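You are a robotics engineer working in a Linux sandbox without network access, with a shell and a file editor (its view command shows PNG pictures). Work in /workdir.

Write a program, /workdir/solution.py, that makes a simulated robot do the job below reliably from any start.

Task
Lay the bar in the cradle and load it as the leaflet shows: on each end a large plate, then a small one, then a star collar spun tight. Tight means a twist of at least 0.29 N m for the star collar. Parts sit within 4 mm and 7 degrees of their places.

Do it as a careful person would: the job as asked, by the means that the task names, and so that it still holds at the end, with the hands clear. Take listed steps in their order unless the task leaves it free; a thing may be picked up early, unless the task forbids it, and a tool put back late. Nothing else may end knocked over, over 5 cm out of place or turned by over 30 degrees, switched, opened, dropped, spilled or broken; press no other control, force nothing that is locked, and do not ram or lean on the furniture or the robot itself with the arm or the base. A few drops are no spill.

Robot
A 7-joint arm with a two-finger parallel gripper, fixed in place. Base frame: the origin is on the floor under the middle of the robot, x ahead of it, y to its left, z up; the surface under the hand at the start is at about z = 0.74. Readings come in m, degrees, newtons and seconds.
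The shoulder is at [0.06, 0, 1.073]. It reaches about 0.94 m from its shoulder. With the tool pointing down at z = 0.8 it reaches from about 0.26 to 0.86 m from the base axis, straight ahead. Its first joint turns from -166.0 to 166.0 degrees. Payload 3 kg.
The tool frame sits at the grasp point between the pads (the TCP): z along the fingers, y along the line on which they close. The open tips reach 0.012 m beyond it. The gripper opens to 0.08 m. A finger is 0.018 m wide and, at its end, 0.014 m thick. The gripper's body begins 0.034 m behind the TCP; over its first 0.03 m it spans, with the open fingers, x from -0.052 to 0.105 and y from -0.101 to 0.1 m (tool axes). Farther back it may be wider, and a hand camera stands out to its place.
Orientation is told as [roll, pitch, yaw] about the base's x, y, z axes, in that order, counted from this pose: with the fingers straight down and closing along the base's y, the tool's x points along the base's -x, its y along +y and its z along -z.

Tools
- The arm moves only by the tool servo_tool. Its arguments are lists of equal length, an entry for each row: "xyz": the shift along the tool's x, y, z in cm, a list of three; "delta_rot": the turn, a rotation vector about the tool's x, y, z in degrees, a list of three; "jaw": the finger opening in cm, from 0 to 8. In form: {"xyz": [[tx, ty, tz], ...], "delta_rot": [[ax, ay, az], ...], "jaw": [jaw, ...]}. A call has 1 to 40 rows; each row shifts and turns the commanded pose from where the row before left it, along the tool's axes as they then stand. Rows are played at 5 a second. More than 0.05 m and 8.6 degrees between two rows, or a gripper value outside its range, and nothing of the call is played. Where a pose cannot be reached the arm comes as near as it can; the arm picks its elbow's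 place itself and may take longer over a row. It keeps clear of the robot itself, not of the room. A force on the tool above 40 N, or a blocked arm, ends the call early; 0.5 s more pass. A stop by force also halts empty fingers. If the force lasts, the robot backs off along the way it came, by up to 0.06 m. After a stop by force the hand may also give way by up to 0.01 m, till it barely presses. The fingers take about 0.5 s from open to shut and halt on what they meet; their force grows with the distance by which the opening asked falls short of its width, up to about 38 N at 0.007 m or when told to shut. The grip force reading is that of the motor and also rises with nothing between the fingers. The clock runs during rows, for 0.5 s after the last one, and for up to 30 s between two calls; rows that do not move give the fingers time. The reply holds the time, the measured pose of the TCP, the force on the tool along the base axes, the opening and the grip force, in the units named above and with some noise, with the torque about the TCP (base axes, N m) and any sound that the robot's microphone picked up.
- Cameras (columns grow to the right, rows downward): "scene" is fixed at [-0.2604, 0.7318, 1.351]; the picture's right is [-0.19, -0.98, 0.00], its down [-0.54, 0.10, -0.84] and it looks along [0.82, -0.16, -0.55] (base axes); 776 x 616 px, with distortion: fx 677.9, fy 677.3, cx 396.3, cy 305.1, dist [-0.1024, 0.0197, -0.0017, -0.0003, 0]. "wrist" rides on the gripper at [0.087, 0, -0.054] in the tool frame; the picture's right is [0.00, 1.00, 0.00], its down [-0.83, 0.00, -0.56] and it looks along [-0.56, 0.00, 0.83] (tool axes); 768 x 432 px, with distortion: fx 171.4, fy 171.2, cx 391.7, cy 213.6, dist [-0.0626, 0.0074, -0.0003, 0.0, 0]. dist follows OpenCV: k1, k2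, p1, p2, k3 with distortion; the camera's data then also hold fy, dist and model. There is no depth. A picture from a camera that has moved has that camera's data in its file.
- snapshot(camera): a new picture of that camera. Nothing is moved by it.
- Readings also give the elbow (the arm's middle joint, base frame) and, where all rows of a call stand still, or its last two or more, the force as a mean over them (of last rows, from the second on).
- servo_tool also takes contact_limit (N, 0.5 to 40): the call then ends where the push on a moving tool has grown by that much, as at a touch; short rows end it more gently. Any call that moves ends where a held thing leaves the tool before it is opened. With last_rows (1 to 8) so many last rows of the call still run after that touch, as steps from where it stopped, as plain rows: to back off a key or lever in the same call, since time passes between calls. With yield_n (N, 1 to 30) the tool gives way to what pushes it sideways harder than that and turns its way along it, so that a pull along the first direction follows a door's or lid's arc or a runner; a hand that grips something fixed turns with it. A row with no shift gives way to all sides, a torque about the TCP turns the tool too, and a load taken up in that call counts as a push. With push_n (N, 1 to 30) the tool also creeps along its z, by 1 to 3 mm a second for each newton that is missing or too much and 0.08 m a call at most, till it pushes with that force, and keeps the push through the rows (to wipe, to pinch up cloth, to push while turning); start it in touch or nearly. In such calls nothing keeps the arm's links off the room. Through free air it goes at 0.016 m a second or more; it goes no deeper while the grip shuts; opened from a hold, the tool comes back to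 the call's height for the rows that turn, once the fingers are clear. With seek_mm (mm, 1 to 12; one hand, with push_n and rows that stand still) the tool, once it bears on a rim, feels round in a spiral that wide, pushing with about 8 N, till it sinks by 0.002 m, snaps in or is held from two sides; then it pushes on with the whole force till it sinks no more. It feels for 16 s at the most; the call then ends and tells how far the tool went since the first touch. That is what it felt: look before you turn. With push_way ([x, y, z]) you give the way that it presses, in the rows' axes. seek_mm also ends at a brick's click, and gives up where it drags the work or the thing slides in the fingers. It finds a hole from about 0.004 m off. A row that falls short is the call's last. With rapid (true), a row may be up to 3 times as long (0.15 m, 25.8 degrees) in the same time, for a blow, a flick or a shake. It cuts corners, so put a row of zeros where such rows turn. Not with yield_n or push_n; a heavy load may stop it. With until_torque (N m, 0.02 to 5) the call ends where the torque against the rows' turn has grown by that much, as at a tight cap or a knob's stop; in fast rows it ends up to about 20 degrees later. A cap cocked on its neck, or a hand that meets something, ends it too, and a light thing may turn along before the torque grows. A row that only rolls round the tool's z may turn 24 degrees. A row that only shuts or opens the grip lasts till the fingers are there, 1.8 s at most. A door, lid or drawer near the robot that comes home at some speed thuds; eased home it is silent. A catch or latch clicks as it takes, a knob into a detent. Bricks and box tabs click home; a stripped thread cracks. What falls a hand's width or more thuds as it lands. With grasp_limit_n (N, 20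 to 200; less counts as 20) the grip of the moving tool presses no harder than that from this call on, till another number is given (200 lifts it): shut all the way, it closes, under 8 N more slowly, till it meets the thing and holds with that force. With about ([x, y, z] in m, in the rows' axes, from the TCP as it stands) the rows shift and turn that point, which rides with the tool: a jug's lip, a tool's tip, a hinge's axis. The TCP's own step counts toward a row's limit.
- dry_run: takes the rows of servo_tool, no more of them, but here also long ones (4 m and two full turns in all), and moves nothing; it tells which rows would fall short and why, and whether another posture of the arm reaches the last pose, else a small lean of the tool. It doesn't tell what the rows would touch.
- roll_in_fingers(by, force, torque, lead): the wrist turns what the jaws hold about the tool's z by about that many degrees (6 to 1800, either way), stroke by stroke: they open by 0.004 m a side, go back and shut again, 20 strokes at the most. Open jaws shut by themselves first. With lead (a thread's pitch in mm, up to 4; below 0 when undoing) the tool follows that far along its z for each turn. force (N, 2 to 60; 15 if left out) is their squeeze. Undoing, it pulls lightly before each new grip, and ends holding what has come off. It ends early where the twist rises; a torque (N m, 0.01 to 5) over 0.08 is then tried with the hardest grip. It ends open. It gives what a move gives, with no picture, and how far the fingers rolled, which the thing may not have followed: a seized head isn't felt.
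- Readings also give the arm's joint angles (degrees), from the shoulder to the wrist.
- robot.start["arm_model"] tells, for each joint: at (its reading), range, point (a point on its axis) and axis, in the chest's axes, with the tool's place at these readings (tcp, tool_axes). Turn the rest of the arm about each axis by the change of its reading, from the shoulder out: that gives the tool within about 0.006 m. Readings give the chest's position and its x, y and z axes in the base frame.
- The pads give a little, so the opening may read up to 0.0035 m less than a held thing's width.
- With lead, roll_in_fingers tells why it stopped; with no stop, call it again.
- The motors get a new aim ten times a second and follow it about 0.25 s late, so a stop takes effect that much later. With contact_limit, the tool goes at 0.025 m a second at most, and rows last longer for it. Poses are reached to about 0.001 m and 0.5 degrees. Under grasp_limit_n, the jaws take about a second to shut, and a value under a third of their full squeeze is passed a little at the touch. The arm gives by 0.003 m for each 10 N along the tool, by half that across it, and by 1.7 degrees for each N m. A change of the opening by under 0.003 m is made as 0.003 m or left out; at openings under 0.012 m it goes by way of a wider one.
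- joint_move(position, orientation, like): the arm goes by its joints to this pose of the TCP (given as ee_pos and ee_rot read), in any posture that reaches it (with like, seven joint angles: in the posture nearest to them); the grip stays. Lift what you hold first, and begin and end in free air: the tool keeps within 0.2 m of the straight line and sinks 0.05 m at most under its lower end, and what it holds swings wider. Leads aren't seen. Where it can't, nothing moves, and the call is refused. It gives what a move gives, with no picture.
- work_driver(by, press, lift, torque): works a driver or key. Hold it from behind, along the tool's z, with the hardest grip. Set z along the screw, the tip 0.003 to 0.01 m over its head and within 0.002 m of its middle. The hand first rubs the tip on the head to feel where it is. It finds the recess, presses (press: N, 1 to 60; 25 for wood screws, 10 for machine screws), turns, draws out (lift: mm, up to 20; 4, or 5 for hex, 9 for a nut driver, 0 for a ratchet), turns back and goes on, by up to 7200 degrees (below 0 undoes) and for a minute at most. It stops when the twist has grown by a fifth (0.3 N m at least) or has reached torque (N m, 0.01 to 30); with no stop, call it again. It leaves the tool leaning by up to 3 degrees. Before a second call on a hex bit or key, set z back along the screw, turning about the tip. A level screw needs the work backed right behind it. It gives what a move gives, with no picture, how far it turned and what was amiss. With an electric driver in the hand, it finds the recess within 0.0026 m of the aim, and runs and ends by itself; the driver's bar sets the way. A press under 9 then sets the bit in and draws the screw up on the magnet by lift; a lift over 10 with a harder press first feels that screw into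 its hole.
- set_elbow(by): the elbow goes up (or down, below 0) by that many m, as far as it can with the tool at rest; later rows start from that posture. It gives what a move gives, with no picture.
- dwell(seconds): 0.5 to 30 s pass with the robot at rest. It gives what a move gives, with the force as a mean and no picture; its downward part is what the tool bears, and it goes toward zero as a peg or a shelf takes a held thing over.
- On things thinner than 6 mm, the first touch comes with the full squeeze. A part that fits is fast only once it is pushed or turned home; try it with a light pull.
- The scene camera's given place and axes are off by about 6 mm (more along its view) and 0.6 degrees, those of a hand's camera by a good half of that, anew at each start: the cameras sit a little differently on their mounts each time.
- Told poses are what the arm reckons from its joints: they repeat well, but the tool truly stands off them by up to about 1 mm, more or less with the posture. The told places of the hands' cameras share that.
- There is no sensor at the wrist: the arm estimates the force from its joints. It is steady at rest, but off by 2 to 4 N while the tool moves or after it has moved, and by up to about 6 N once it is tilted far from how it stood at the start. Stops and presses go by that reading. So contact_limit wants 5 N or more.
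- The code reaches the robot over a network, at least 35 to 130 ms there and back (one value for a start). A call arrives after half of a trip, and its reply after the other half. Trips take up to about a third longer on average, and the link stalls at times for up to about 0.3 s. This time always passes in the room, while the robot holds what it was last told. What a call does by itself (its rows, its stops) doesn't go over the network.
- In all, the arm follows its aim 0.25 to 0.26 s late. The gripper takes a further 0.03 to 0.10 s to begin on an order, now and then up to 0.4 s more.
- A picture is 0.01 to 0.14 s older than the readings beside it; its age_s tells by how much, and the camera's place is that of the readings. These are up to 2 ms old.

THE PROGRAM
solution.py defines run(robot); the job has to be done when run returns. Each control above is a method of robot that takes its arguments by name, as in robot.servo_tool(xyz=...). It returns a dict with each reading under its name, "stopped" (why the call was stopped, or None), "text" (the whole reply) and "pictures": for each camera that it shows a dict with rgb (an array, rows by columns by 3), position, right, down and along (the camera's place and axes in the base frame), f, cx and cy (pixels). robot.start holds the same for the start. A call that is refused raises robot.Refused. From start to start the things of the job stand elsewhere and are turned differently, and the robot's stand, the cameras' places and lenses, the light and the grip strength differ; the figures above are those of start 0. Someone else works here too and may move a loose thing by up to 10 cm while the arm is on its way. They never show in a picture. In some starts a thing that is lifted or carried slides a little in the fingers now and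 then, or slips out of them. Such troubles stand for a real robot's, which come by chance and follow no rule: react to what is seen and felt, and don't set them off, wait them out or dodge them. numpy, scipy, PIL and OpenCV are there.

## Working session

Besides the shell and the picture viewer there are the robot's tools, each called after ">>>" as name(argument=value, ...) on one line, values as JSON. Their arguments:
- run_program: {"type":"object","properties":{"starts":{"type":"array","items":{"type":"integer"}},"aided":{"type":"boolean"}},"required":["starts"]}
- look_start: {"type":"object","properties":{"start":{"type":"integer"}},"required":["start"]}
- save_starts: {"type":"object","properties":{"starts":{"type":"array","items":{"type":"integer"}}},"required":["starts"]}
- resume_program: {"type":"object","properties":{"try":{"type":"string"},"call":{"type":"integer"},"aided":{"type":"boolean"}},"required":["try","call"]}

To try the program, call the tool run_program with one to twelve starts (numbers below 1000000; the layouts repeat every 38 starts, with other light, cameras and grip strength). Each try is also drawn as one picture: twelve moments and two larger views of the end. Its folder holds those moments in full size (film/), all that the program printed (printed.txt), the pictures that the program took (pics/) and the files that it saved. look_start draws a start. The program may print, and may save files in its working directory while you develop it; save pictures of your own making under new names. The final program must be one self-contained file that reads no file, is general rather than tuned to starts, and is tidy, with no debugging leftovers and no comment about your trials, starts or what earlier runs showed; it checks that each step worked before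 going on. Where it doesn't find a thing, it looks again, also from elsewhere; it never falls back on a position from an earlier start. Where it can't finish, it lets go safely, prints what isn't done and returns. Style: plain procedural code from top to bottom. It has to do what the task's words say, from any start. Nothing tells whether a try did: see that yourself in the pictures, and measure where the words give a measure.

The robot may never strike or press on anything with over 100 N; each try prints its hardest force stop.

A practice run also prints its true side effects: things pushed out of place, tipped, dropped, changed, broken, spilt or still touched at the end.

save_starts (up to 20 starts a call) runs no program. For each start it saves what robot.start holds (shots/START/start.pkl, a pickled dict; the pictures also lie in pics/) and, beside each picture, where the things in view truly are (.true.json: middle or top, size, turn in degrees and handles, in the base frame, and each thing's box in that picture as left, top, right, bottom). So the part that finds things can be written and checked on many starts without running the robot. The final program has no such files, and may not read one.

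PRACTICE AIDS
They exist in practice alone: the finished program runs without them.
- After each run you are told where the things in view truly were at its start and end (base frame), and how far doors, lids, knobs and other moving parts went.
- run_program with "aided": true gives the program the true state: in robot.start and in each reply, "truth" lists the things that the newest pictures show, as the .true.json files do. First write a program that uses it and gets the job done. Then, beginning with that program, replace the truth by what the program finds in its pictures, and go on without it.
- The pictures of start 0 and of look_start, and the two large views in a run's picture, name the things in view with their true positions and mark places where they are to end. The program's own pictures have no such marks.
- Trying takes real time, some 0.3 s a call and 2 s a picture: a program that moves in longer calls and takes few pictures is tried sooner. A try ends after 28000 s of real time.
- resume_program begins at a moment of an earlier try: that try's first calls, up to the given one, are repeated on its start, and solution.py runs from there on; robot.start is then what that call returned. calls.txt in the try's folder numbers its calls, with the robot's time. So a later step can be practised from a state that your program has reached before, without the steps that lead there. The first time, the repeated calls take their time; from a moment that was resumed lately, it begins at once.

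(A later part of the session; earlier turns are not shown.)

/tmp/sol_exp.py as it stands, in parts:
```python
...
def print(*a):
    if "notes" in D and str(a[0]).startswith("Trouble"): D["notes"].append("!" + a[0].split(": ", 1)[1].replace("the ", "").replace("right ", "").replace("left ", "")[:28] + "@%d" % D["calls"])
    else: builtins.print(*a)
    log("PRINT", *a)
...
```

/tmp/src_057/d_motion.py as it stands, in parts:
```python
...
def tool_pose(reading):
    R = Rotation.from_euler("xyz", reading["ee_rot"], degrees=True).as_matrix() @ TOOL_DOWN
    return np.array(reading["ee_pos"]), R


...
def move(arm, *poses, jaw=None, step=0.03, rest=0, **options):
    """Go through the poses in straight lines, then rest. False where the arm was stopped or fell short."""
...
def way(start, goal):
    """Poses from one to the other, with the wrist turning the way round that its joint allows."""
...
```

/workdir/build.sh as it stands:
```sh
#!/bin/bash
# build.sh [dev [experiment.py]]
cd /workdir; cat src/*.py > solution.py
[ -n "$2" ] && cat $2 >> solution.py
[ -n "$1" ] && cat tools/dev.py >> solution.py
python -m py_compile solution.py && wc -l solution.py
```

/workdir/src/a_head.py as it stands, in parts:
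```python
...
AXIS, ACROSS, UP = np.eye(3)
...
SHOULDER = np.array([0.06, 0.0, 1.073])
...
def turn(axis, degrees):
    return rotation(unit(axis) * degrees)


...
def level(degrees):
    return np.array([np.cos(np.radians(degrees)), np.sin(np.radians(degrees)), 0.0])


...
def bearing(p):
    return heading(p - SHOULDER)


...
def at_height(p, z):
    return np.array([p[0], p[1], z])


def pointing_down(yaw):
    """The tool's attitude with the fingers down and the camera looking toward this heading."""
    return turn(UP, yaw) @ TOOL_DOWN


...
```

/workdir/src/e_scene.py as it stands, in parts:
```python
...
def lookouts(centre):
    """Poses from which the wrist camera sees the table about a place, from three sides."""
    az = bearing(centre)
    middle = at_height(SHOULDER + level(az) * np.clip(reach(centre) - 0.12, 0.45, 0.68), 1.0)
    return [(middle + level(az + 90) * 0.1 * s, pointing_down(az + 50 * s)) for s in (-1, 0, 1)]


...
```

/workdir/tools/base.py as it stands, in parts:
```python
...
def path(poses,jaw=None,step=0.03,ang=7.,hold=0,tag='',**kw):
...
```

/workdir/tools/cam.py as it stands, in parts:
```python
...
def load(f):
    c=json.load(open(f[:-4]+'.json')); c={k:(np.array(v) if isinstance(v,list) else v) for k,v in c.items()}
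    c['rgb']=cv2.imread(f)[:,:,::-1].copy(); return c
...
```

>>> run_program(starts=[123], aided=true)

```text
start 123: the program ran to its end; ended at 9 s after 12 calls; force stops 0; side effects: none; picture: runs/063_start123/film.png
truly, at the start (base frame, m): dumbbell cradle middle [0.332, 0.671, 0.788], turned 86.0 degrees; dumbbell bar middle [0.213, 0.564, 0.762], turned -139.0 degrees; large weight plate middle [0.13, 0.752, 0.794], turned 81.0 degrees; small weight plate middle [0.079, 0.763, 0.784], turned -99.0 degrees; large weight plate middle [0.442, 0.375, 0.794], turned -146.0 degrees; small weight plate middle [0.469, 0.331, 0.784], turned 34.0 degrees; star collar middle [0.028, 0.769, 0.772], turned 165.0 degrees; star collar middle [0.499, 0.288, 0.772], turned -63.0 degrees
truly, at the end (base frame, m): dumbbell cradle middle [0.332, 0.671, 0.788], turned 86.0 degrees; dumbbell bar middle [0.213, 0.564, 0.762], turned -139.0 degrees; large weight plate middle [0.13, 0.752, 0.794], turned 81.0 degrees; small weight plate middle [0.079, 0.763, 0.784], turned -99.0 degrees; large weight plate middle [0.442, 0.375, 0.794], turned -146.0 degrees; small weight plate middle [0.469, 0.331, 0.784], turned 34.0 degrees; star collar middle [0.028, 0.769, 0.772], turned 165.0 degrees; plate stand middle [0.079, 0.762, 0.751], turned -9.0 degrees
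start [ 54 -40  58 136  35  72  93] [-0.1  -0.1   1.34] 
straight would fall short: row 5, 6, 7, 8, 9, 10, 11, 12, 13, 14, 15, 16, 17, 18, 19, 20, 21, 22 (row 5: the arm would meet the robot's body; short by 0.009 m and 0.0 degrees; another posture of the arm reaches the last pose)
out5 would fall short: row 9, 12, 13, 14, 15, 16, 17, 18, 19, 20, 21, 22, 23, 24, 25, 26 (row 9: the arm would meet the robot's body; short by 0.008 m and 0.0 degrees; another posture of the arm reaches the last pose)
out12 would fall short: row 17, 18, 19, 20, 21, 22, 23, 24, 25, 26, 27, 28, 29, 30 (row 17: the arm would meet the robot's body; short by 0.015 m and 0.0 degrees; another posture of the arm reaches the last pose)
down would fall short: row 10, 11, 12, 13, 14, 15, 16, 17, 18, 19, 20, 21, 22, 23, 24, 25, 26 (row 10: the arm would meet the robot's body; short by 0.028 m and 1.0 degrees; another posture of the arm reaches the last pose)
up would fall short: row 10, 13, 14, 15, 16, 17, 18, 19, 20, 21, 22, 23, 24, 25, 26, 27, 28 (row 10: the arm would meet the robot's body; short by 0.018 m and 1.0 degrees; another posture of the arm reaches the last pose)
fwd would fall short: row 13, 14, 15, 16, 17, 18, 19, 20, 21, 22, 23, 24, 25, 26, 27 (row 13: the arm would meet the robot's body; short by 0.003 m and 0.0 degrees; another posture of the arm reaches the last pose)
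elbow 0.01 [ 56 -38  57 136  33  71  95] [-0.09 -0.09  1.35] 
elbow 0.03 [ 56 -38  57 136  33  71  95] [-0.09 -0.09  1.35] REACH
out6 [ 32 -51  72 123  48  81  86] [-0.18 -0.05  1.29] 
out12 [ 19 -52  81 111  52  84  87] [-0.19 -0.    1.28] 
the place is out of reach [ -8 -85  68 124  74 106  38] [-0.24  0.12  1.13] REACH
calls 5 real 12
```

>>> save_starts(starts=[123])

```text
shots/123: start.pkl, pics/000_scene.true.json, pics/000_wrist.true.json
```

```bash
cd /workdir && cat > tools/fk.py <<'E'
import pickle,sys,numpy as np
sys.path.insert(0,'/tmp'); from solution_057 import *
M=pickle.load(open('shots/123/start.pkl','rb'))['arm_model']
def fk(q):
    p=np.array(M['tcp']); R=np.array(M['tool_axes']).T; e=np.array(M['point'][3])
    for k in range(6,-1,-1):
        T=turn(M['axis'][k],q[k]-M['at'][k]); o=np.array(M['point'][k]); p=o+T@(p-o); R=T@R
        if k<3: e=o+T@(e-o)
    return p+[0,0,1.073],R,e+[0,0,1.073]
def ik(pose,like):
    f=lambda q:np.r_[100*(fk(q)[0]-pose[0]),Rotation.from_matrix(fk(q)[1].T@pose[1]).as_rotvec(degrees=True),0.003*(q-like)]
    return least_squares(f,np.array(like,float)).x
if __name__=='__main__':
    np.set_printoptions(precision=2,suppress=True)
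    q0=np.array(M['at']); g=lookouts(np.array([0.346,0.674,0.74]))[0]
    for pose,like in ((g,[58,10,0,120,0,55,41]),(fk(q0)[:2],[110,-20,5,140,0,55,110])):
        q1=ik(pose,like); print(q1)
        for t in np.linspace(0,1,6):
            p,R,e=fk(q0+t*(q1-q0)); print('  ',p,R[:,2],e)
E
python tools/fk.py
```

```text
[ 57.81  16.28  -0.09 107.72   0.03  56.01  40.69]
   [-0.17  0.37  1.08] [-0. -0. -1.] [-0.1  -0.1   1.34]
   [-0.1   0.44  1.13] [-0.11  0.06 -0.99] [-0.05 -0.05  1.38]
   [-0.    0.5   1.15] [-0.16  0.1  -0.98] [0.   0.   1.39]
   [0.12 0.54 1.12] [-0.15  0.12 -0.98] [0.06 0.05 1.4 ]
   [0.26 0.55 1.07] [-0.1   0.09 -0.99] [0.1  0.1  1.38]
   [0.39 0.52 1.  ] [ 0.  0. -1.] [0.15 0.14 1.35]
[112.18 -19.45   8.7  137.7    3.3   61.6  118.82]
   [-0.17  0.37  1.08] [-0. -0. -1.] [-0.1  -0.1   1.34]
   [-0.17  0.37  1.11] [-0.03  0.03 -1.  ] [-0.05 -0.1   1.36]
   [-0.17  0.36  1.12] [-0.05  0.04 -1.  ] [-0.01 -0.1   1.38]
   [-0.17  0.37  1.12] [-0.05  0.03 -1.  ] [ 0.02 -0.08  1.39]
   [-0.17  0.37  1.1 ] [-0.04  0.02 -1.  ] [ 0.04 -0.06  1.39]
   [-0.17  0.37  1.08] [-0. -0. -1.] [ 0.06 -0.03  1.4 ]
```

```bash
cd /workdir && cat > /tmp/exp.py <<'E'

def experiment(robot):
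    arm = SimpleNamespace(robot=robot, reading=robot.start, aim=tool_pose(robot.start), jaw=0.08)
    def P(s): builtins.print(s, np.round(arm.reading["joint angles"]).astype(int), np.round(arm.reading["ee_pos"], 2), np.round(arm.reading["elbow"], 2), "REACH" * ("out of reach" in arm.reading["text"]))
    def jm(label, p, yaw, like):
        try:
            arm.reading = robot.joint_move(position=list(map(float, p)), orientation=[0, 0, float(yaw)], like=list(map(float, like))); arm.aim = tool_pose(arm.reading)
            P(label + " ok"); return True
        except robot.Refused as e: builtins.print(label, "refused", str(e)[:22])
    p, R = arm.aim; b = bearing(p); q = np.array(robot.start["joint angles"]); goal = lookouts(np.array([0.346, 0.674, 0.74]))[0]
    G = np.array([58, 16, 0, 108, 0, 56, 41.])
    jm("tiny", p + 0.01 * UP, 0, q)
    for t, pt in ((0.2, (-0.1, 0.44, 1.13)), (0.4, (0, 0.5, 1.15)), (0.6, (0.12, 0.54, 1.12))):
        if jm("t%.1f" % t, pt, 17 * t, q + t * (G - q)) and t > 0.5: return
    for label, pose in (("left", (at_height(SHOULDER + 0.44 * level(b + 15), p[2]), pointing_down(b - 20))), ("high", (at_height(SHOULDER + 0.44 * level(b), 1.2), pointing_down(b - 30))),
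                        ("in", (at_height(SHOULDER + 0.35 * level(b), 1.08), pointing_down(b - 30))), ("low", (at_height(SHOULDER + 0.44 * level(b), 0.98), pointing_down(b - 30)))):
        move(arm, *way(arm.aim, pose), rest=1); P(label)
        arm.reading = robot.set_elbow(by=0.02); P(" elbow")
        if jm(" goal", goal[0], 17, G): return
E
./build.sh dev /tmp/exp.py
```

```text
1419 solution.py
```

>>> run_program(starts=[123], aided=true)

```text
start 123: the program ran to its end; ended at 16 s after 16 calls; force stops 0; side effects: none; picture: runs/065_start123/film.png
truly, at the start (base frame, m): dumbbell cradle middle [0.332, 0.671, 0.788], turned 86.0 degrees; dumbbell bar middle [0.213, 0.564, 0.762], turned -139.0 degrees; large weight plate middle [0.13, 0.752, 0.794], turned 81.0 degrees; small weight plate middle [0.079, 0.763, 0.784], turned -99.0 degrees; large weight plate middle [0.442, 0.375, 0.794], turned -146.0 degrees; small weight plate middle [0.469, 0.331, 0.784], turned 34.0 degrees; star collar middle [0.028, 0.769, 0.772], turned 165.0 degrees; star collar middle [0.499, 0.288, 0.772], turned -63.0 degrees
truly, at the end (base frame, m): dumbbell cradle middle [0.332, 0.671, 0.788], turned 86.0 degrees; dumbbell bar middle [0.213, 0.564, 0.762], turned -139.0 degrees; large weight plate middle [0.13, 0.752, 0.794], turned 81.0 degrees; small weight plate middle [0.079, 0.763, 0.784], turned -99.0 degrees; large weight plate middle [0.442, 0.375, 0.794], turned -146.0 degrees; small weight plate middle [0.469, 0.331, 0.784], turned 34.0 degrees; star collar middle [0.028, 0.769, 0.772], turned 165.0 degrees; star collar middle [0.499, 0.288, 0.772], turned -63.0 degrees
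tiny ok [ 54 -40  58 135  35  73  93] [-0.17  0.37  1.09] [-0.1  -0.1   1.34] 
t0.2 refused it found no way there;
t0.4 refused it found no way there;
t0.6 refused it found no way there;
left [ 66 -43  60 135  38  74   4] [-0.26  0.3   1.08] [-0.08 -0.14  1.33] 
 elbow [ 66 -43  60 135  38  74   4] [-0.26  0.3   1.08] [-0.08 -0.14  1.33] 
 goal refused it found no way there;
high [ 55 -39  50 121  29  87   4] [-0.17  0.38  1.2 ] [-0.08 -0.09  1.35] 
 elbow [ 58 -37  48 121  27  86   6] [-0.17  0.38  1.2 ] [-0.07 -0.09  1.36] 
 goal refused it found no way there;
in [ 63 -45  45 135  31  81   2] [-0.15  0.34  1.14] [-0.07 -0.14  1.34] REACH
 elbow [ 63 -45  45 135  30  81   2] [-0.15  0.34  1.14] [-0.07 -0.14  1.34] 
 goal refused it found no way there;
low [ 44 -44  75 142  49  62  -6] [-0.17  0.37  0.98] [-0.14 -0.08  1.32] 
 elbow [ 44 -44  75 142  49  62  -6] [-0.17  0.37  0.98] [-0.14 -0.08  1.32] 
 goal refused it found no way there;
calls 9 real 21
```

```bash
cd /workdir && cat > /tmp/exp.py <<'E'

def experiment(robot):
    arm = SimpleNamespace(robot=robot, reading=robot.start, aim=tool_pose(robot.start), jaw=0.08)
    builtins.print(robot.start["pictures"]["scene"]["position"], [k for k in robot.start["arm_model"]])
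    def jm(label, p, yaw, like, say=True):
        try:
            arm.reading = robot.joint_move(position=list(map(float, p)), orientation=[0, 0, float(yaw)], like=list(map(float, like))); arm.aim = tool_pose(arm.reading)
            if say: builtins.print(label, np.round(arm.reading["joint angles"]).astype(int).tolist(), end="; ")
            return True
        except robot.Refused as e: builtins.print(label, "NO", end="; ")
    p, R = arm.aim; b = bearing(p); q = np.array(robot.start["joint angles"])
    for label, d in (("+x", AXIS), ("-x", -AXIS), ("+y", ACROSS), ("-y", -ACROSS), ("+z", UP), ("-z", -UP)):
        if jm(label, p + 0.06 * d, 0, q): jm("back", p, 0, q, False)
    top = np.array([112, -19.5, 8.7, 137.7, 3.3, 61.6, 118.8 - 80])
    jm("turn", p, 80, q - [0, 0, 0, 0, 0, 0, 80])
    for t in (0.15, 0.3, 0.5, 0.75, 1):
        jm("t%.2f" % t, p, 80, (q - [0, 0, 0, 0, 0, 0, 80]) * (1 - t) + t * top)
    goal = lookouts(np.array([0.346, 0.674, 0.74]))[0]
    jm("goal", goal[0], 17, [58, 16, 0, 108, 0, 56, 41])
E
./build.sh dev /tmp/exp.py
```

```text
1419 solution.py
```

>>> run_program(starts=[123], aided=true)

```text
start 123: the program ran to its end; ended at 10 s after 16 calls; force stops 0; side effects: none; picture: runs/066_start123/film.png
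truly, at the start (base frame, m): dumbbell cradle middle [0.332, 0.671, 0.788], turned 86.0 degrees; dumbbell bar middle [0.213, 0.564, 0.762], turned -139.0 degrees; large weight plate middle [0.13, 0.752, 0.794], turned 81.0 degrees; small weight plate middle [0.079, 0.763, 0.784], turned -99.0 degrees; large weight plate middle [0.442, 0.375, 0.794], turned -146.0 degrees; small weight plate middle [0.469, 0.331, 0.784], turned 34.0 degrees; star collar middle [0.028, 0.769, 0.772], turned 165.0 degrees; star collar middle [0.499, 0.288, 0.772], turned -63.0 degrees
truly, at the end (base frame, m): dumbbell cradle middle [0.332, 0.671, 0.788], turned 86.0 degrees; dumbbell bar middle [0.213, 0.564, 0.762], turned -139.0 degrees; large weight plate middle [0.13, 0.752, 0.794], turned 81.0 degrees; small weight plate middle [0.079, 0.763, 0.784], turned -99.0 degrees; large weight plate middle [0.442, 0.375, 0.794], turned -146.0 degrees; small weight plate middle [0.469, 0.331, 0.784], turned 34.0 degrees; star collar middle [0.028, 0.769, 0.772], turned 165.0 degrees; star collar middle [0.499, 0.288, 0.772], turned -63.0 degrees
[-0.4867  0.5448  1.4428] ['at', 'range', 'point', 'axis', 'slides', 'tcp', 'tool_axes']
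+x NO; -x [44, -50, 68, 128, 46, 80, 92]; +y NO; -y NO; +z [58, -39, 52, 129, 30, 79, 96]; -z [48, -43, 68, 140, 43, 67, 88]; turn [55, -39, 58, 136, 34, 72, 13]; t0.15 NO; t0.30 NO; t0.50 NO; t0.75 NO; t1.00 NO; goal NO; calls 7 real 9
```

```bash
cd /workdir && ls && wc -l src/*.py && cat build.sh && cat tools/exp_front.py
```

```text
__pycache__
build.sh
exp.py
out
pics
runs
shots
solution.py
src
start0
tools
   95 src/a_head.py
   38 src/b_models.py
  260 src/c_vision.py
  142 src/d_motion.py
  237 src/e_scene.py
  490 src/f_job.py
   54 src/g_run.py
 1316 total
#!/bin/bash
# build.sh [dev [experiment.py]]
cd /workdir; cat src/*.py > solution.py
[ -n "$2" ] && cat $2 >> solution.py
[ -n "$1" ] && cat tools/dev.py >> solution.py
python -m py_compile solution.py && wc -l solution.py

_search = search
def search(views, shape, centre, radius, *a, **k):
    r = _search(views, shape, centre, radius, *a, **k)
    if radius == 0.8 and r[1][0] > 0.38:
        D["notes"].append("wrongpick%.0f" % (100 * np.linalg.norm(r[0][1] - r[1][1]))); return r[1:]
    return r
def seats(arm, scene):
    travel(arm, scene, (at_height(scene["bar"].p - 0.03 * level(bearing(scene["bar"].p)), 0.97), pointing_down(heading(outward(scene, "left")) - 90)))
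    look(arm); b = truth_of("bar", scene["bar"].p)["centre"]; out = []
    for n in scene:
        if n.endswith("plate") and scene[n].on == "cradle":
            t = truth_of(n, scene[n].p); out.append("%.0f" % (1e3 * (np.array(t["centre"]) - b) @ outward(scene, n)) if t else "?")
    D["notes"].append("seats " + ",".join(out))
def experiment(robot):
    arm = SimpleNamespace(robot=robot, reading=robot.start, aim=tool_pose(robot.start), jaw=0.08,
                          shift=np.zeros(3), hold=None, taken=None, misses=[])
    D["notes"] = ["q3 %.0f" % robot.start["joint angles"][2]]
    try:
        scene = survey(arm); D["notes"].append("survey@%d q3 %.0f" % (D["calls"], arm.reading["joint angles"][2]))
        attempt(arm, scene, lay_bar, "bar")
        for kind in ("large plate", "small plate"):
            for side in ("right", "left"): attempt(arm, scene, load_plate, f"{side} {kind}")
            seats(arm, scene)
        for s in (1, -1):
            try: slide(arm, scene, "cradle", 0.03 * s * level(bearing(scene["cradle"].p))); D["notes"].append("slid")
            except Trouble as t: D["notes"].append(str(t)); let_go(arm, scene)
        seats(arm, scene)
    finally: builtins.print("; ".join(D["notes"]))
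```

```bash
cd /workdir && cat src/a_head.py && cat src/c_*.py
```

```text
"""Lay the dumbbell bar in its cradle, load the plates and spin the star collars tight."""
from collections import namedtuple
from types import SimpleNamespace

import cv2
import numpy as np
from scipy.ndimage import gaussian_filter, map_coordinates
from scipy.optimize import least_squares
from scipy.spatial.transform import Rotation

AXIS, ACROSS, UP = np.eye(3)
SIDES = (-1, 1)
TOOL_DOWN = np.diag([-1.0, 1.0, -1.0])
SHOULDER = np.array([0.06, 0.0, 1.073])
TABLE = 0.74
BAR_HEIGHT = 0.8245
HOVER = 0.895
ALOFT = 0.97


class Trouble(Exception):
    """A step did not work."""


# ---------------------------------------------------------------- geometry

def unit(v):
    return np.asarray(v, float) / np.linalg.norm(v)


def rotation(degrees):
    return Rotation.from_rotvec(degrees, degrees=True).as_matrix()


def turn(axis, degrees):
    return rotation(unit(axis) * degrees)


def swing(a, b):
    """The smallest turn from direction a to direction b, as a rotation vector in degrees."""
    axis = np.cross(a, b)
    size = np.linalg.norm(axis)
    return axis / max(size, 1e-9) * np.degrees(np.arctan2(size, a @ b))


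def level(degrees):
    return np.array([np.cos(np.radians(degrees)), np.sin(np.radians(degrees)), 0.0])


def heading(v):
    return np.degrees(np.arctan2(v[1], v[0]))


def wrap(degrees, period=360):
    return (degrees + period / 2) % period - period / 2


def bearing(p):
    return heading(p - SHOULDER)


def reach(p):
    return np.linalg.norm((p - SHOULDER)[..., :2], axis=-1)


def at_height(p, z):
    return np.array([p[0], p[1], z])


def pointing_down(yaw):
    """The tool's attitude with the fingers down and the camera looking toward this heading."""
    return turn(UP, yaw) @ TOOL_DOWN


def lattice(xs, ys, zs):
    return np.stack(np.meshgrid(xs, ys, zs, indexing="ij"), -1).reshape(-1, 3)


def box(x0, x1, y0, y1, z0, z1):
    return lattice((x0, x1), (y0, y1), (z0, z1))


def lathe(radius, x0, x1, bevel=0.0):
    rings = [(x0, radius - bevel), (x1, radius - bevel)] + [(x0 + bevel, radius), (x1 - bevel, radius)] * (bevel > 0)
    return np.array([[x, *(r * level(a)[:2])] for x, r in rings for a in np.arange(0, 360, 7.5)])


def corners_of(shape):
    return np.vstack([corners for _, corners in shape])


def placed(solids, p, R=np.eye(3)):
    return [(material, p + corners @ R.T) for material, corners in solids]




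# ---------------------------------------------------------------- seeing

def ramp(x, zero, one):
    return np.clip((x - zero) / (one - zero), 0, 1)


def make_view(picture, shift=np.zeros(3)):
    """A picture with its camera, moved by shift along its own axes, and maps: of each material's colour,
    of the edges (complex, their direction doubled) and of the grey glints by which chrome shows."""
    rgb = picture["rgb"].astype(np.float32) + 4
    grey = rgb.mean(2)
    low, high = np.percentile(grey, [55, 90])
    rgb /= np.median(rgb[(grey >= low) & (grey <= high)], 0)
    log = np.log(cv2.GaussianBlur(rgb, (0, 0), 0.9))
    red, blue, light = log[..., 0] - log[..., 1], log[..., 2] - log[..., 1], log[..., 1]
    neutral = ramp(blue, -0.13, -0.07) * ramp(red, 0.11, 0.06)
    maps = {
        "teal": ramp(red, -0.2, -0.32),
        "orange": ramp(red, 0.26, 0.36),
        "green": ramp(red, -0.05, -0.1) * ramp(red, -0.32, -0.22) * ramp(light, -0.1, -0.25),
        "black": ramp(light, -0.55, -0.8) * ramp(red, -0.12, -0.07) * neutral,
        "wood": ramp(blue, -0.07, -0.13) * ramp(red, 0.36, 0.26) * ramp(light, -0.25, -0.45),
    }
    down, right = np.gradient(log, axis=(0, 1))
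    slope = right + 1j * down
    plain = slope[..., 1] * cv2.erode(neutral * ramp(red, -0.11, -0.06), np.ones((3, 3)))
    busy = gaussian_filter(abs(plain) ** 2, 4) - abs(gaussian_filter(plain ** 2, 4))
    axes = np.array([picture["right"], picture["down"], picture["along"]])
    return {"eye": np.array(picture["position"]) + shift @ axes, "axes": axes, "picture": picture, "maps": maps,
            "rgb": cv2.GaussianBlur(rgb, (0, 0), 0.6), "last_row": 325 if picture["f"] < 400 else grey.shape[0],
            "edges": (slope ** 2).mean(2) / ((abs(slope) ** 2).mean(2) + 0.015 ** 2),
            "glints": ramp(np.sqrt(abs(busy)), 0.006, 0.042), "fingers": []}


def project(view, points):
    lens = view["picture"]
    q = (points - view["eye"]) @ view["axes"].T
    depth = np.maximum(q[..., 2], 1e-3)
    x, y = q[..., 0] / depth, q[..., 1] / depth
    k1, k2, p1, p2, k3 = lens["dist"]
    r2 = x * x + y * y
    gain = 1 + r2 * (k1 + r2 * (k2 + r2 * k3))
    pixels = np.stack([lens["f"] * (x * gain + 2 * p1 * x * y + p2 * (r2 + 2 * x * x)) + lens["cx"],
                       lens["fy"] * (y * gain + p1 * (r2 + 2 * y * y) + 2 * p2 * x * y) + lens["cy"]], -1)
    return np.where((r2 < 7)[..., None], pixels, -1.0)


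def in_view(view, pixels):
    return (pixels > 1).all(-1) & (pixels < [view["rgb"].shape[1] - 2, view["last_row"] - 2]).all(-1)


def sample(image, pixels):
    return map_coordinates(image, [pixels[..., 1], pixels[..., 0]], order=1, mode="nearest")


def camera_shift(pictures, p, R):
    """How far the wrist camera is off its told place, from where the open pads show. p, R: the last tool pose."""
    grey = np.max([g / np.median(g) for g in (picture["rgb"].mean(2) for picture in pictures)], 0)
    seen = []
    for left in (260, 395):
        part = cv2.GaussianBlur(grey, (0, 0), 0.6)[240:325, left:left + 135]
        square = np.ones((5, 5))
        dark = cv2.morphologyEx((part < 0.62).astype(np.uint8), cv2.MORPH_OPEN, square)
        count, labels, stats, _ = cv2.connectedComponentsWithStats(dark)
        if count < 2:
            raise Trouble("the finger pads do not show")
        pad = labels == 1 + stats[1:, cv2.CC_STAT_AREA].argmax()
        black, white = np.median(part[pad]), np.maximum(cv2.dilate(part, square), 0.7)
        weight = cv2.dilate(pad.astype(np.uint8), square) * ramp((part - black) / (white - black), 0.7, 0.3)
        rows, columns = np.indices(part.shape)
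        seen += [left + np.average(columns, weights=weight), 240 + np.average(rows, weights=weight)]
    view = make_view(pictures[-1])
    return least_squares(lambda shift: project(view, p + PADS @ R.T - shift @ view["axes"]).ravel() - seen,
                         np.zeros(3), x_scale=1e-3).x


def silhouettes(view, solids):
    """For each solid in front of the camera: its material, rim corners, their flat image, and its distance."""
    found = []
    for material, corners in solids:
        q = (corners - view["eye"]) @ view["axes"].T
        if q[:, 2].min() > 0.01:
            flat = view["picture"]["f"] * q[:, :2] / q[:, 2:]
            ring = cv2.convexHull(flat.astype(np.float32), returnPoints=False).ravel()
            ring = np.append(ring, ring[0])
            found.append((material, corners[ring], flat[ring], np.linalg.norm(q.mean(0))))
    return found


def outline(view, solids, others=()):
    """Points on the visible rim of the solids, with their pixel normals, material by material."""
    own = silhouettes(view, solids)
    covers = own + silhouettes(view, list(others) + view["fingers"])
    found = []
    for material, corners, flat, _ in own:
        run = np.append(0, np.cumsum(np.linalg.norm(np.diff(flat, axis=0), axis=1)))
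        marks = np.linspace(0, run[-1], int(np.clip(run[-1] / 2.5, 12, 150)), endpoint=False) + 0.3
        points, ahead = (np.stack([np.interp(m, run, c) for c in corners.T], 1) for m in (marks, marks + 0.05))
        q = (points - view["eye"]) @ view["axes"].T
        spots = view["picture"]["f"] * q[:, :2] / q[:, 2:]
        pixels = project(view, points)
        keep = in_view(view, pixels) & (points[:, 2] > TABLE + 0.004)
        low, high = flat.min(0), flat.max(0)
        for other, _, rim, distance in covers:
            if rim is not flat and (rim.min(0) < high).all() and (rim.max(0) > low).all():
                side = np.diff(rim, axis=0)
                inward = np.stack([-side[:, 1], side[:, 0]], 1) / (np.linalg.norm(side, axis=1)[:, None] + 1e-9)
                covered = (spots @ inward.T - (rim[:-1] * inward).sum(1)).min(1) > -1.0
                keep &= ~(covered & ((other == material) | (distance < np.linalg.norm(q, axis=1))))
        tangent = project(view, ahead) - pixels
        normal = np.stack([tangent[:, 1], -tangent[:, 0]], 1) / (np.linalg.norm(tangent, axis=1)[:, None] + 1e-12)
        found.append((material, points[keep], normal[keep]))
    return found


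def edge_offsets(view, material, pixels, normals, span):
    """How far along each normal the material's edge lies, and how clear that edge is."""
    steps = np.arange(-span - 3, span + 3.01, 0.5)
    line = pixels[:, None] + steps[None, :, None] * normals[:, None]
    colour = np.stack([sample(view["rgb"][..., k], line) for k in range(3)], -1)
    slope = np.linalg.norm(colour[:, 7:-5] - colour[:, 5:-7], axis=-1)
    clear = np.zeros_like(slope)
    clear[:, 1:-1] = (slope[:, 1:-1] >= slope[:, :-2]) & (slope[:, 1:-1] > slope[:, 2:])
    clear *= ramp(slope / colour[:, 6:-6].mean(-1), 0.025, 0.12)
    if material in TRAITS:
        weights, least, drop = TRAITS[material]
        trait = np.log(colour) @ weights
        inside = np.maximum(trait[:, :-12], trait[:, 2:-10])
        clear *= ramp(inside, 0.5 * least, least) * (0.15 + 0.85 * ramp(inside - trait[:, 12:], 0.2 * drop, drop))
    best = (clear * (0.2 + slope) * np.exp(-0.7 * (steps[6:-6] / span) ** 2)).argmax(1).clip(1, slope.shape[1] - 2)
    a, b, c = (slope[np.arange(len(best)), best + k] for k in (-1, 0, 1))
    fine = np.clip(0.25 * (a - c) / np.minimum(a - 2 * b + c, -1e-6), -0.25, 0.25)
    return steps[6:-6][best] + fine, clear[np.arange(len(best)), best]


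def fit(views, shape, p, R, freedom, others, spans, axes=None):
    """Move a shape onto the edges in the views. Gives how much of its rim was seen there, and its pose.

    freedom is the doubt in the first guess along (mm) and about (degrees) the axes, by default its own."""
    scale = np.array(freedom, float) * np.repeat([0.001, np.pi / 180], 3)
    state, share = np.zeros(6), 0.0
    for span in spans:
        frame = R if axes is None else axes
        slopes, errors, weights = [np.zeros((0, 6))], [[]], [[]]
        for view in views:
            for material, points, normals in outline(view, placed(shape, p, R), others):
                pixels = project(view, points)
                offset, clear = edge_offsets(view, material, pixels, normals, span)
                moves = list(frame.T) + [np.cross(axis, points - p) for axis in frame.T]
                slopes.append(np.stack([((project(view, points + 1e-5 * m) - pixels) * normals).sum(1) / 1e-5
                                        for m in moves], 1) * scale)
                errors.append(offset)
                weights.append(clear)
        slopes, errors, weights = (np.concatenate(x) for x in (slopes, errors, weights))
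        if len(errors) < 10:
            return 0.0, p, R
        step = np.zeros(6)
        for spread in np.geomspace(span, 0.25 * span, 6):
            w = weights / (1 + ((errors - slopes @ step) / spread) ** 2) ** 2
            step = np.linalg.solve(slopes.T @ (slopes * w[:, None]) + 4 * np.eye(6),
                                   slopes.T @ (w * errors) - 4 * state)
        state += step
        p, R = p + frame @ (step * scale)[:3], Rotation.from_rotvec(frame @ (step * scale)[3:]).as_matrix() @ R
        share = np.mean((weights > 0.25) & (abs(errors - slopes @ step) < 1.0))
    return (share + best_match(views, shape, p[None], R, others)[0]) / 2, p, R


def best_fit(views, shape, p, R, freedom, others=(), spans=(10, 8, 6, 4, 3, 2, 2), axes=None, shifts=()):
    """Fit from the first guess and, unless that is clearly right, from the shifts and from all doubtful sides."""
    first = fit(views, shape, p, R, freedom, others, spans, axes)
    if first[0] > 0.66:
        return first
    sides = [s * 0.0015 * doubt * axis for doubt, axis in zip(freedom, (R if axes is None else axes).T)
             for s in SIDES if doubt >= 2]
    more = [fit(views, shape, p + shift, R, freedom, others, spans[-5:], axes) for shift in [*shifts, *sides]]
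    return max([first] + more, key=lambda f: f[0] + 0.03 * (f is first))


def contrast(view, shape, spots, R):
    """For each spot: the sum over the shape's rim of its colour just inside less just outside, and the count."""
    middle = spots.mean(0)
    margin = max(2.0, 0.005 * view["picture"]["f"] / np.linalg.norm(middle - view["eye"]))
    total, count = np.zeros(len(spots)), 0
    for material, points, normals in outline(view, placed(shape, middle, R)):
        if material in view["maps"]:
            pixels = project(view, spots[:, None] + points[::3] - middle)
            inside, outside = (sample(view["maps"][material], pixels + s * margin * normals[::3]) for s in SIDES)
            total, count = total + (inside - outside).sum(1), count + pixels.shape[1]
    return total, count


def search(views, shape, centre, radius, attitudes, count=4):
    """The likeliest poses of a shape about a centre and at its height, by colour alone, best first."""
    size = np.ptp(shape[0][1], axis=0).max()
    steps = np.arange(-radius - size, radius + size, 0.006)
    grid = centre + np.stack(np.meshgrid(steps, steps, [0.0]), -1)[:, :, 0]
    pixels = [project(view, grid) for view in views]
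    seen = np.array([in_view(view, px) for view, px in zip(views, pixels)])
    colour = np.array([sample(view["maps"].get(shape[0][0], view["glints"]), px) for view, px in zip(views, pixels)])
    agreed = ((colour * seen).sum(0) / np.maximum(seen.sum(0), min(2, len(views)))) ** 2
    rough = cv2.GaussianBlur(agreed, (0, 0), 2.5) - cv2.GaussianBlur(agreed, (0, 0), size / 0.012)
    rough[(np.linalg.norm(grid - centre, axis=-1) > radius) | (reach(grid) > 0.93)] = -1
    found = []
    for _ in range(count):
        distance = np.linalg.norm(grid - grid.reshape(-1, 3)[rough.argmax()], axis=-1)
        spots, scores = grid[distance < 0.5 * size], []
        for R in attitudes:
            totals, counts = zip(*(contrast(view, shape, spots, R) for view in views))
            scores.append(sum(totals) / max(sum(counts), 15))
        k, n = np.unravel_index(np.argmax(scores), np.shape(scores))
        rough[(distance < 0.4 * size) | (np.linalg.norm(grid - spots[n], axis=-1) < 0.7 * size)] = -1
        found.append((scores[k][n], spots[n], attitudes[k]))
    found.sort(key=lambda f: -f[0])
    return [f for i, f in enumerate(found) if all(np.linalg.norm(f[1] - g[1]) > 0.7 * size for g in found[:i])]


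def find(views, shape, centre, radius, attitudes=HEADINGS, count=4):
    """Poses of a shape that stands on the table, found by colour and borne out by its edges, best first."""
    found = [best_fit(views, shape, p, R, (5, 5, 0, 0, 0, 6), spans=(6, 5, 4, 3, 2, 2))
             for score, p, R in search(views, shape, centre, radius, attitudes, count) if score > 0.2]
    return sorted((f for f in found if f[0] > 0.37), key=lambda f: -f[0])


def best_match(views, shape, spots, R, others=()):
    """The spot at which a shape's rim and bore lie most along the edges in the views: the score and the pose."""
    middle, total, count = spots.mean(0), np.zeros(len(spots)), 20 * len(views)
    for view in views:
        face = corners_of(shape)[:, 0].max() * np.sign((view["eye"] - middle) @ R[:, 0])
        bore = [("bore", lathe(BORE, face, face))] * int(abs(face) < 0.01)
        for _, points, normals in sum((outline(view, placed(part, middle, R), others) for part in (shape, bore)), []):
            pixels = project(view, spots[:, None] + points - middle)
            seen = in_view(view, pixels)
            columns, rows = np.moveaxis(np.round(pixels).astype(int) * seen[..., None], -1, 0)
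            total += ((view["edges"][rows, columns] * seen) @ (normals @ [1, -1j]) ** 2).real
            count += len(points)
    return total.max() / count, spots[total.argmax()], R


def any_pose(views, shape, place, others, seeds):
    """How a fallen shape lies or leans about a place, unless one of the seeds (spots, attitude) does better."""
    corners = corners_of(shape)
    if shape is BAR:
        attitudes = [turn(UP, a) @ turn(ACROSS, tilt) for tilt in (0, 6, 15) for a in range(0, 360, 8)]
    else:
        attitudes = [turn(UP, a) @ turn(ACROSS, tilt)
                     for tilt, step in ((90, 360), (70, 60), (45, 30), (22, 24), (0, 20))
                     for a in range(0, 360 if tilt else 180, step)]
    steps, fine = np.arange(-0.016, 0.017, 0.002), np.arange(-2, 3) * 0.0012
    seeds = seeds + [(at_height(place, TABLE + lift - (corners @ R[2]).min()) + lattice(steps, steps, [0]), R)
                     for R in attitudes for lift in (0.001, 0.009, 0.02)]
    found = [best_match(views, shape, spots, R @ turn(AXIS, a))
             for spots, R in seeds for a in ((0, 20, 40) if shape is COLLAR else (0,))]
    for keep, size in ((10, 9), (5, 5), (3, 5)):
        found = [max((best_match(views, shape, p + lattice(fine, fine, fine), R @ rotation(size * axis))
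                      for axis in (0 * UP, *np.eye(3), *-np.eye(3))), key=lambda f: f[0])
                 for _, p, R in sorted(found, key=lambda f: -f[0])[:keep]]
    return max((fit(views, shape, p, R, (3, 3, 3, 6, 6, 6), others, (3, 3, 2, 2)) for _, p, R in found),
               key=lambda f: f[0])
```

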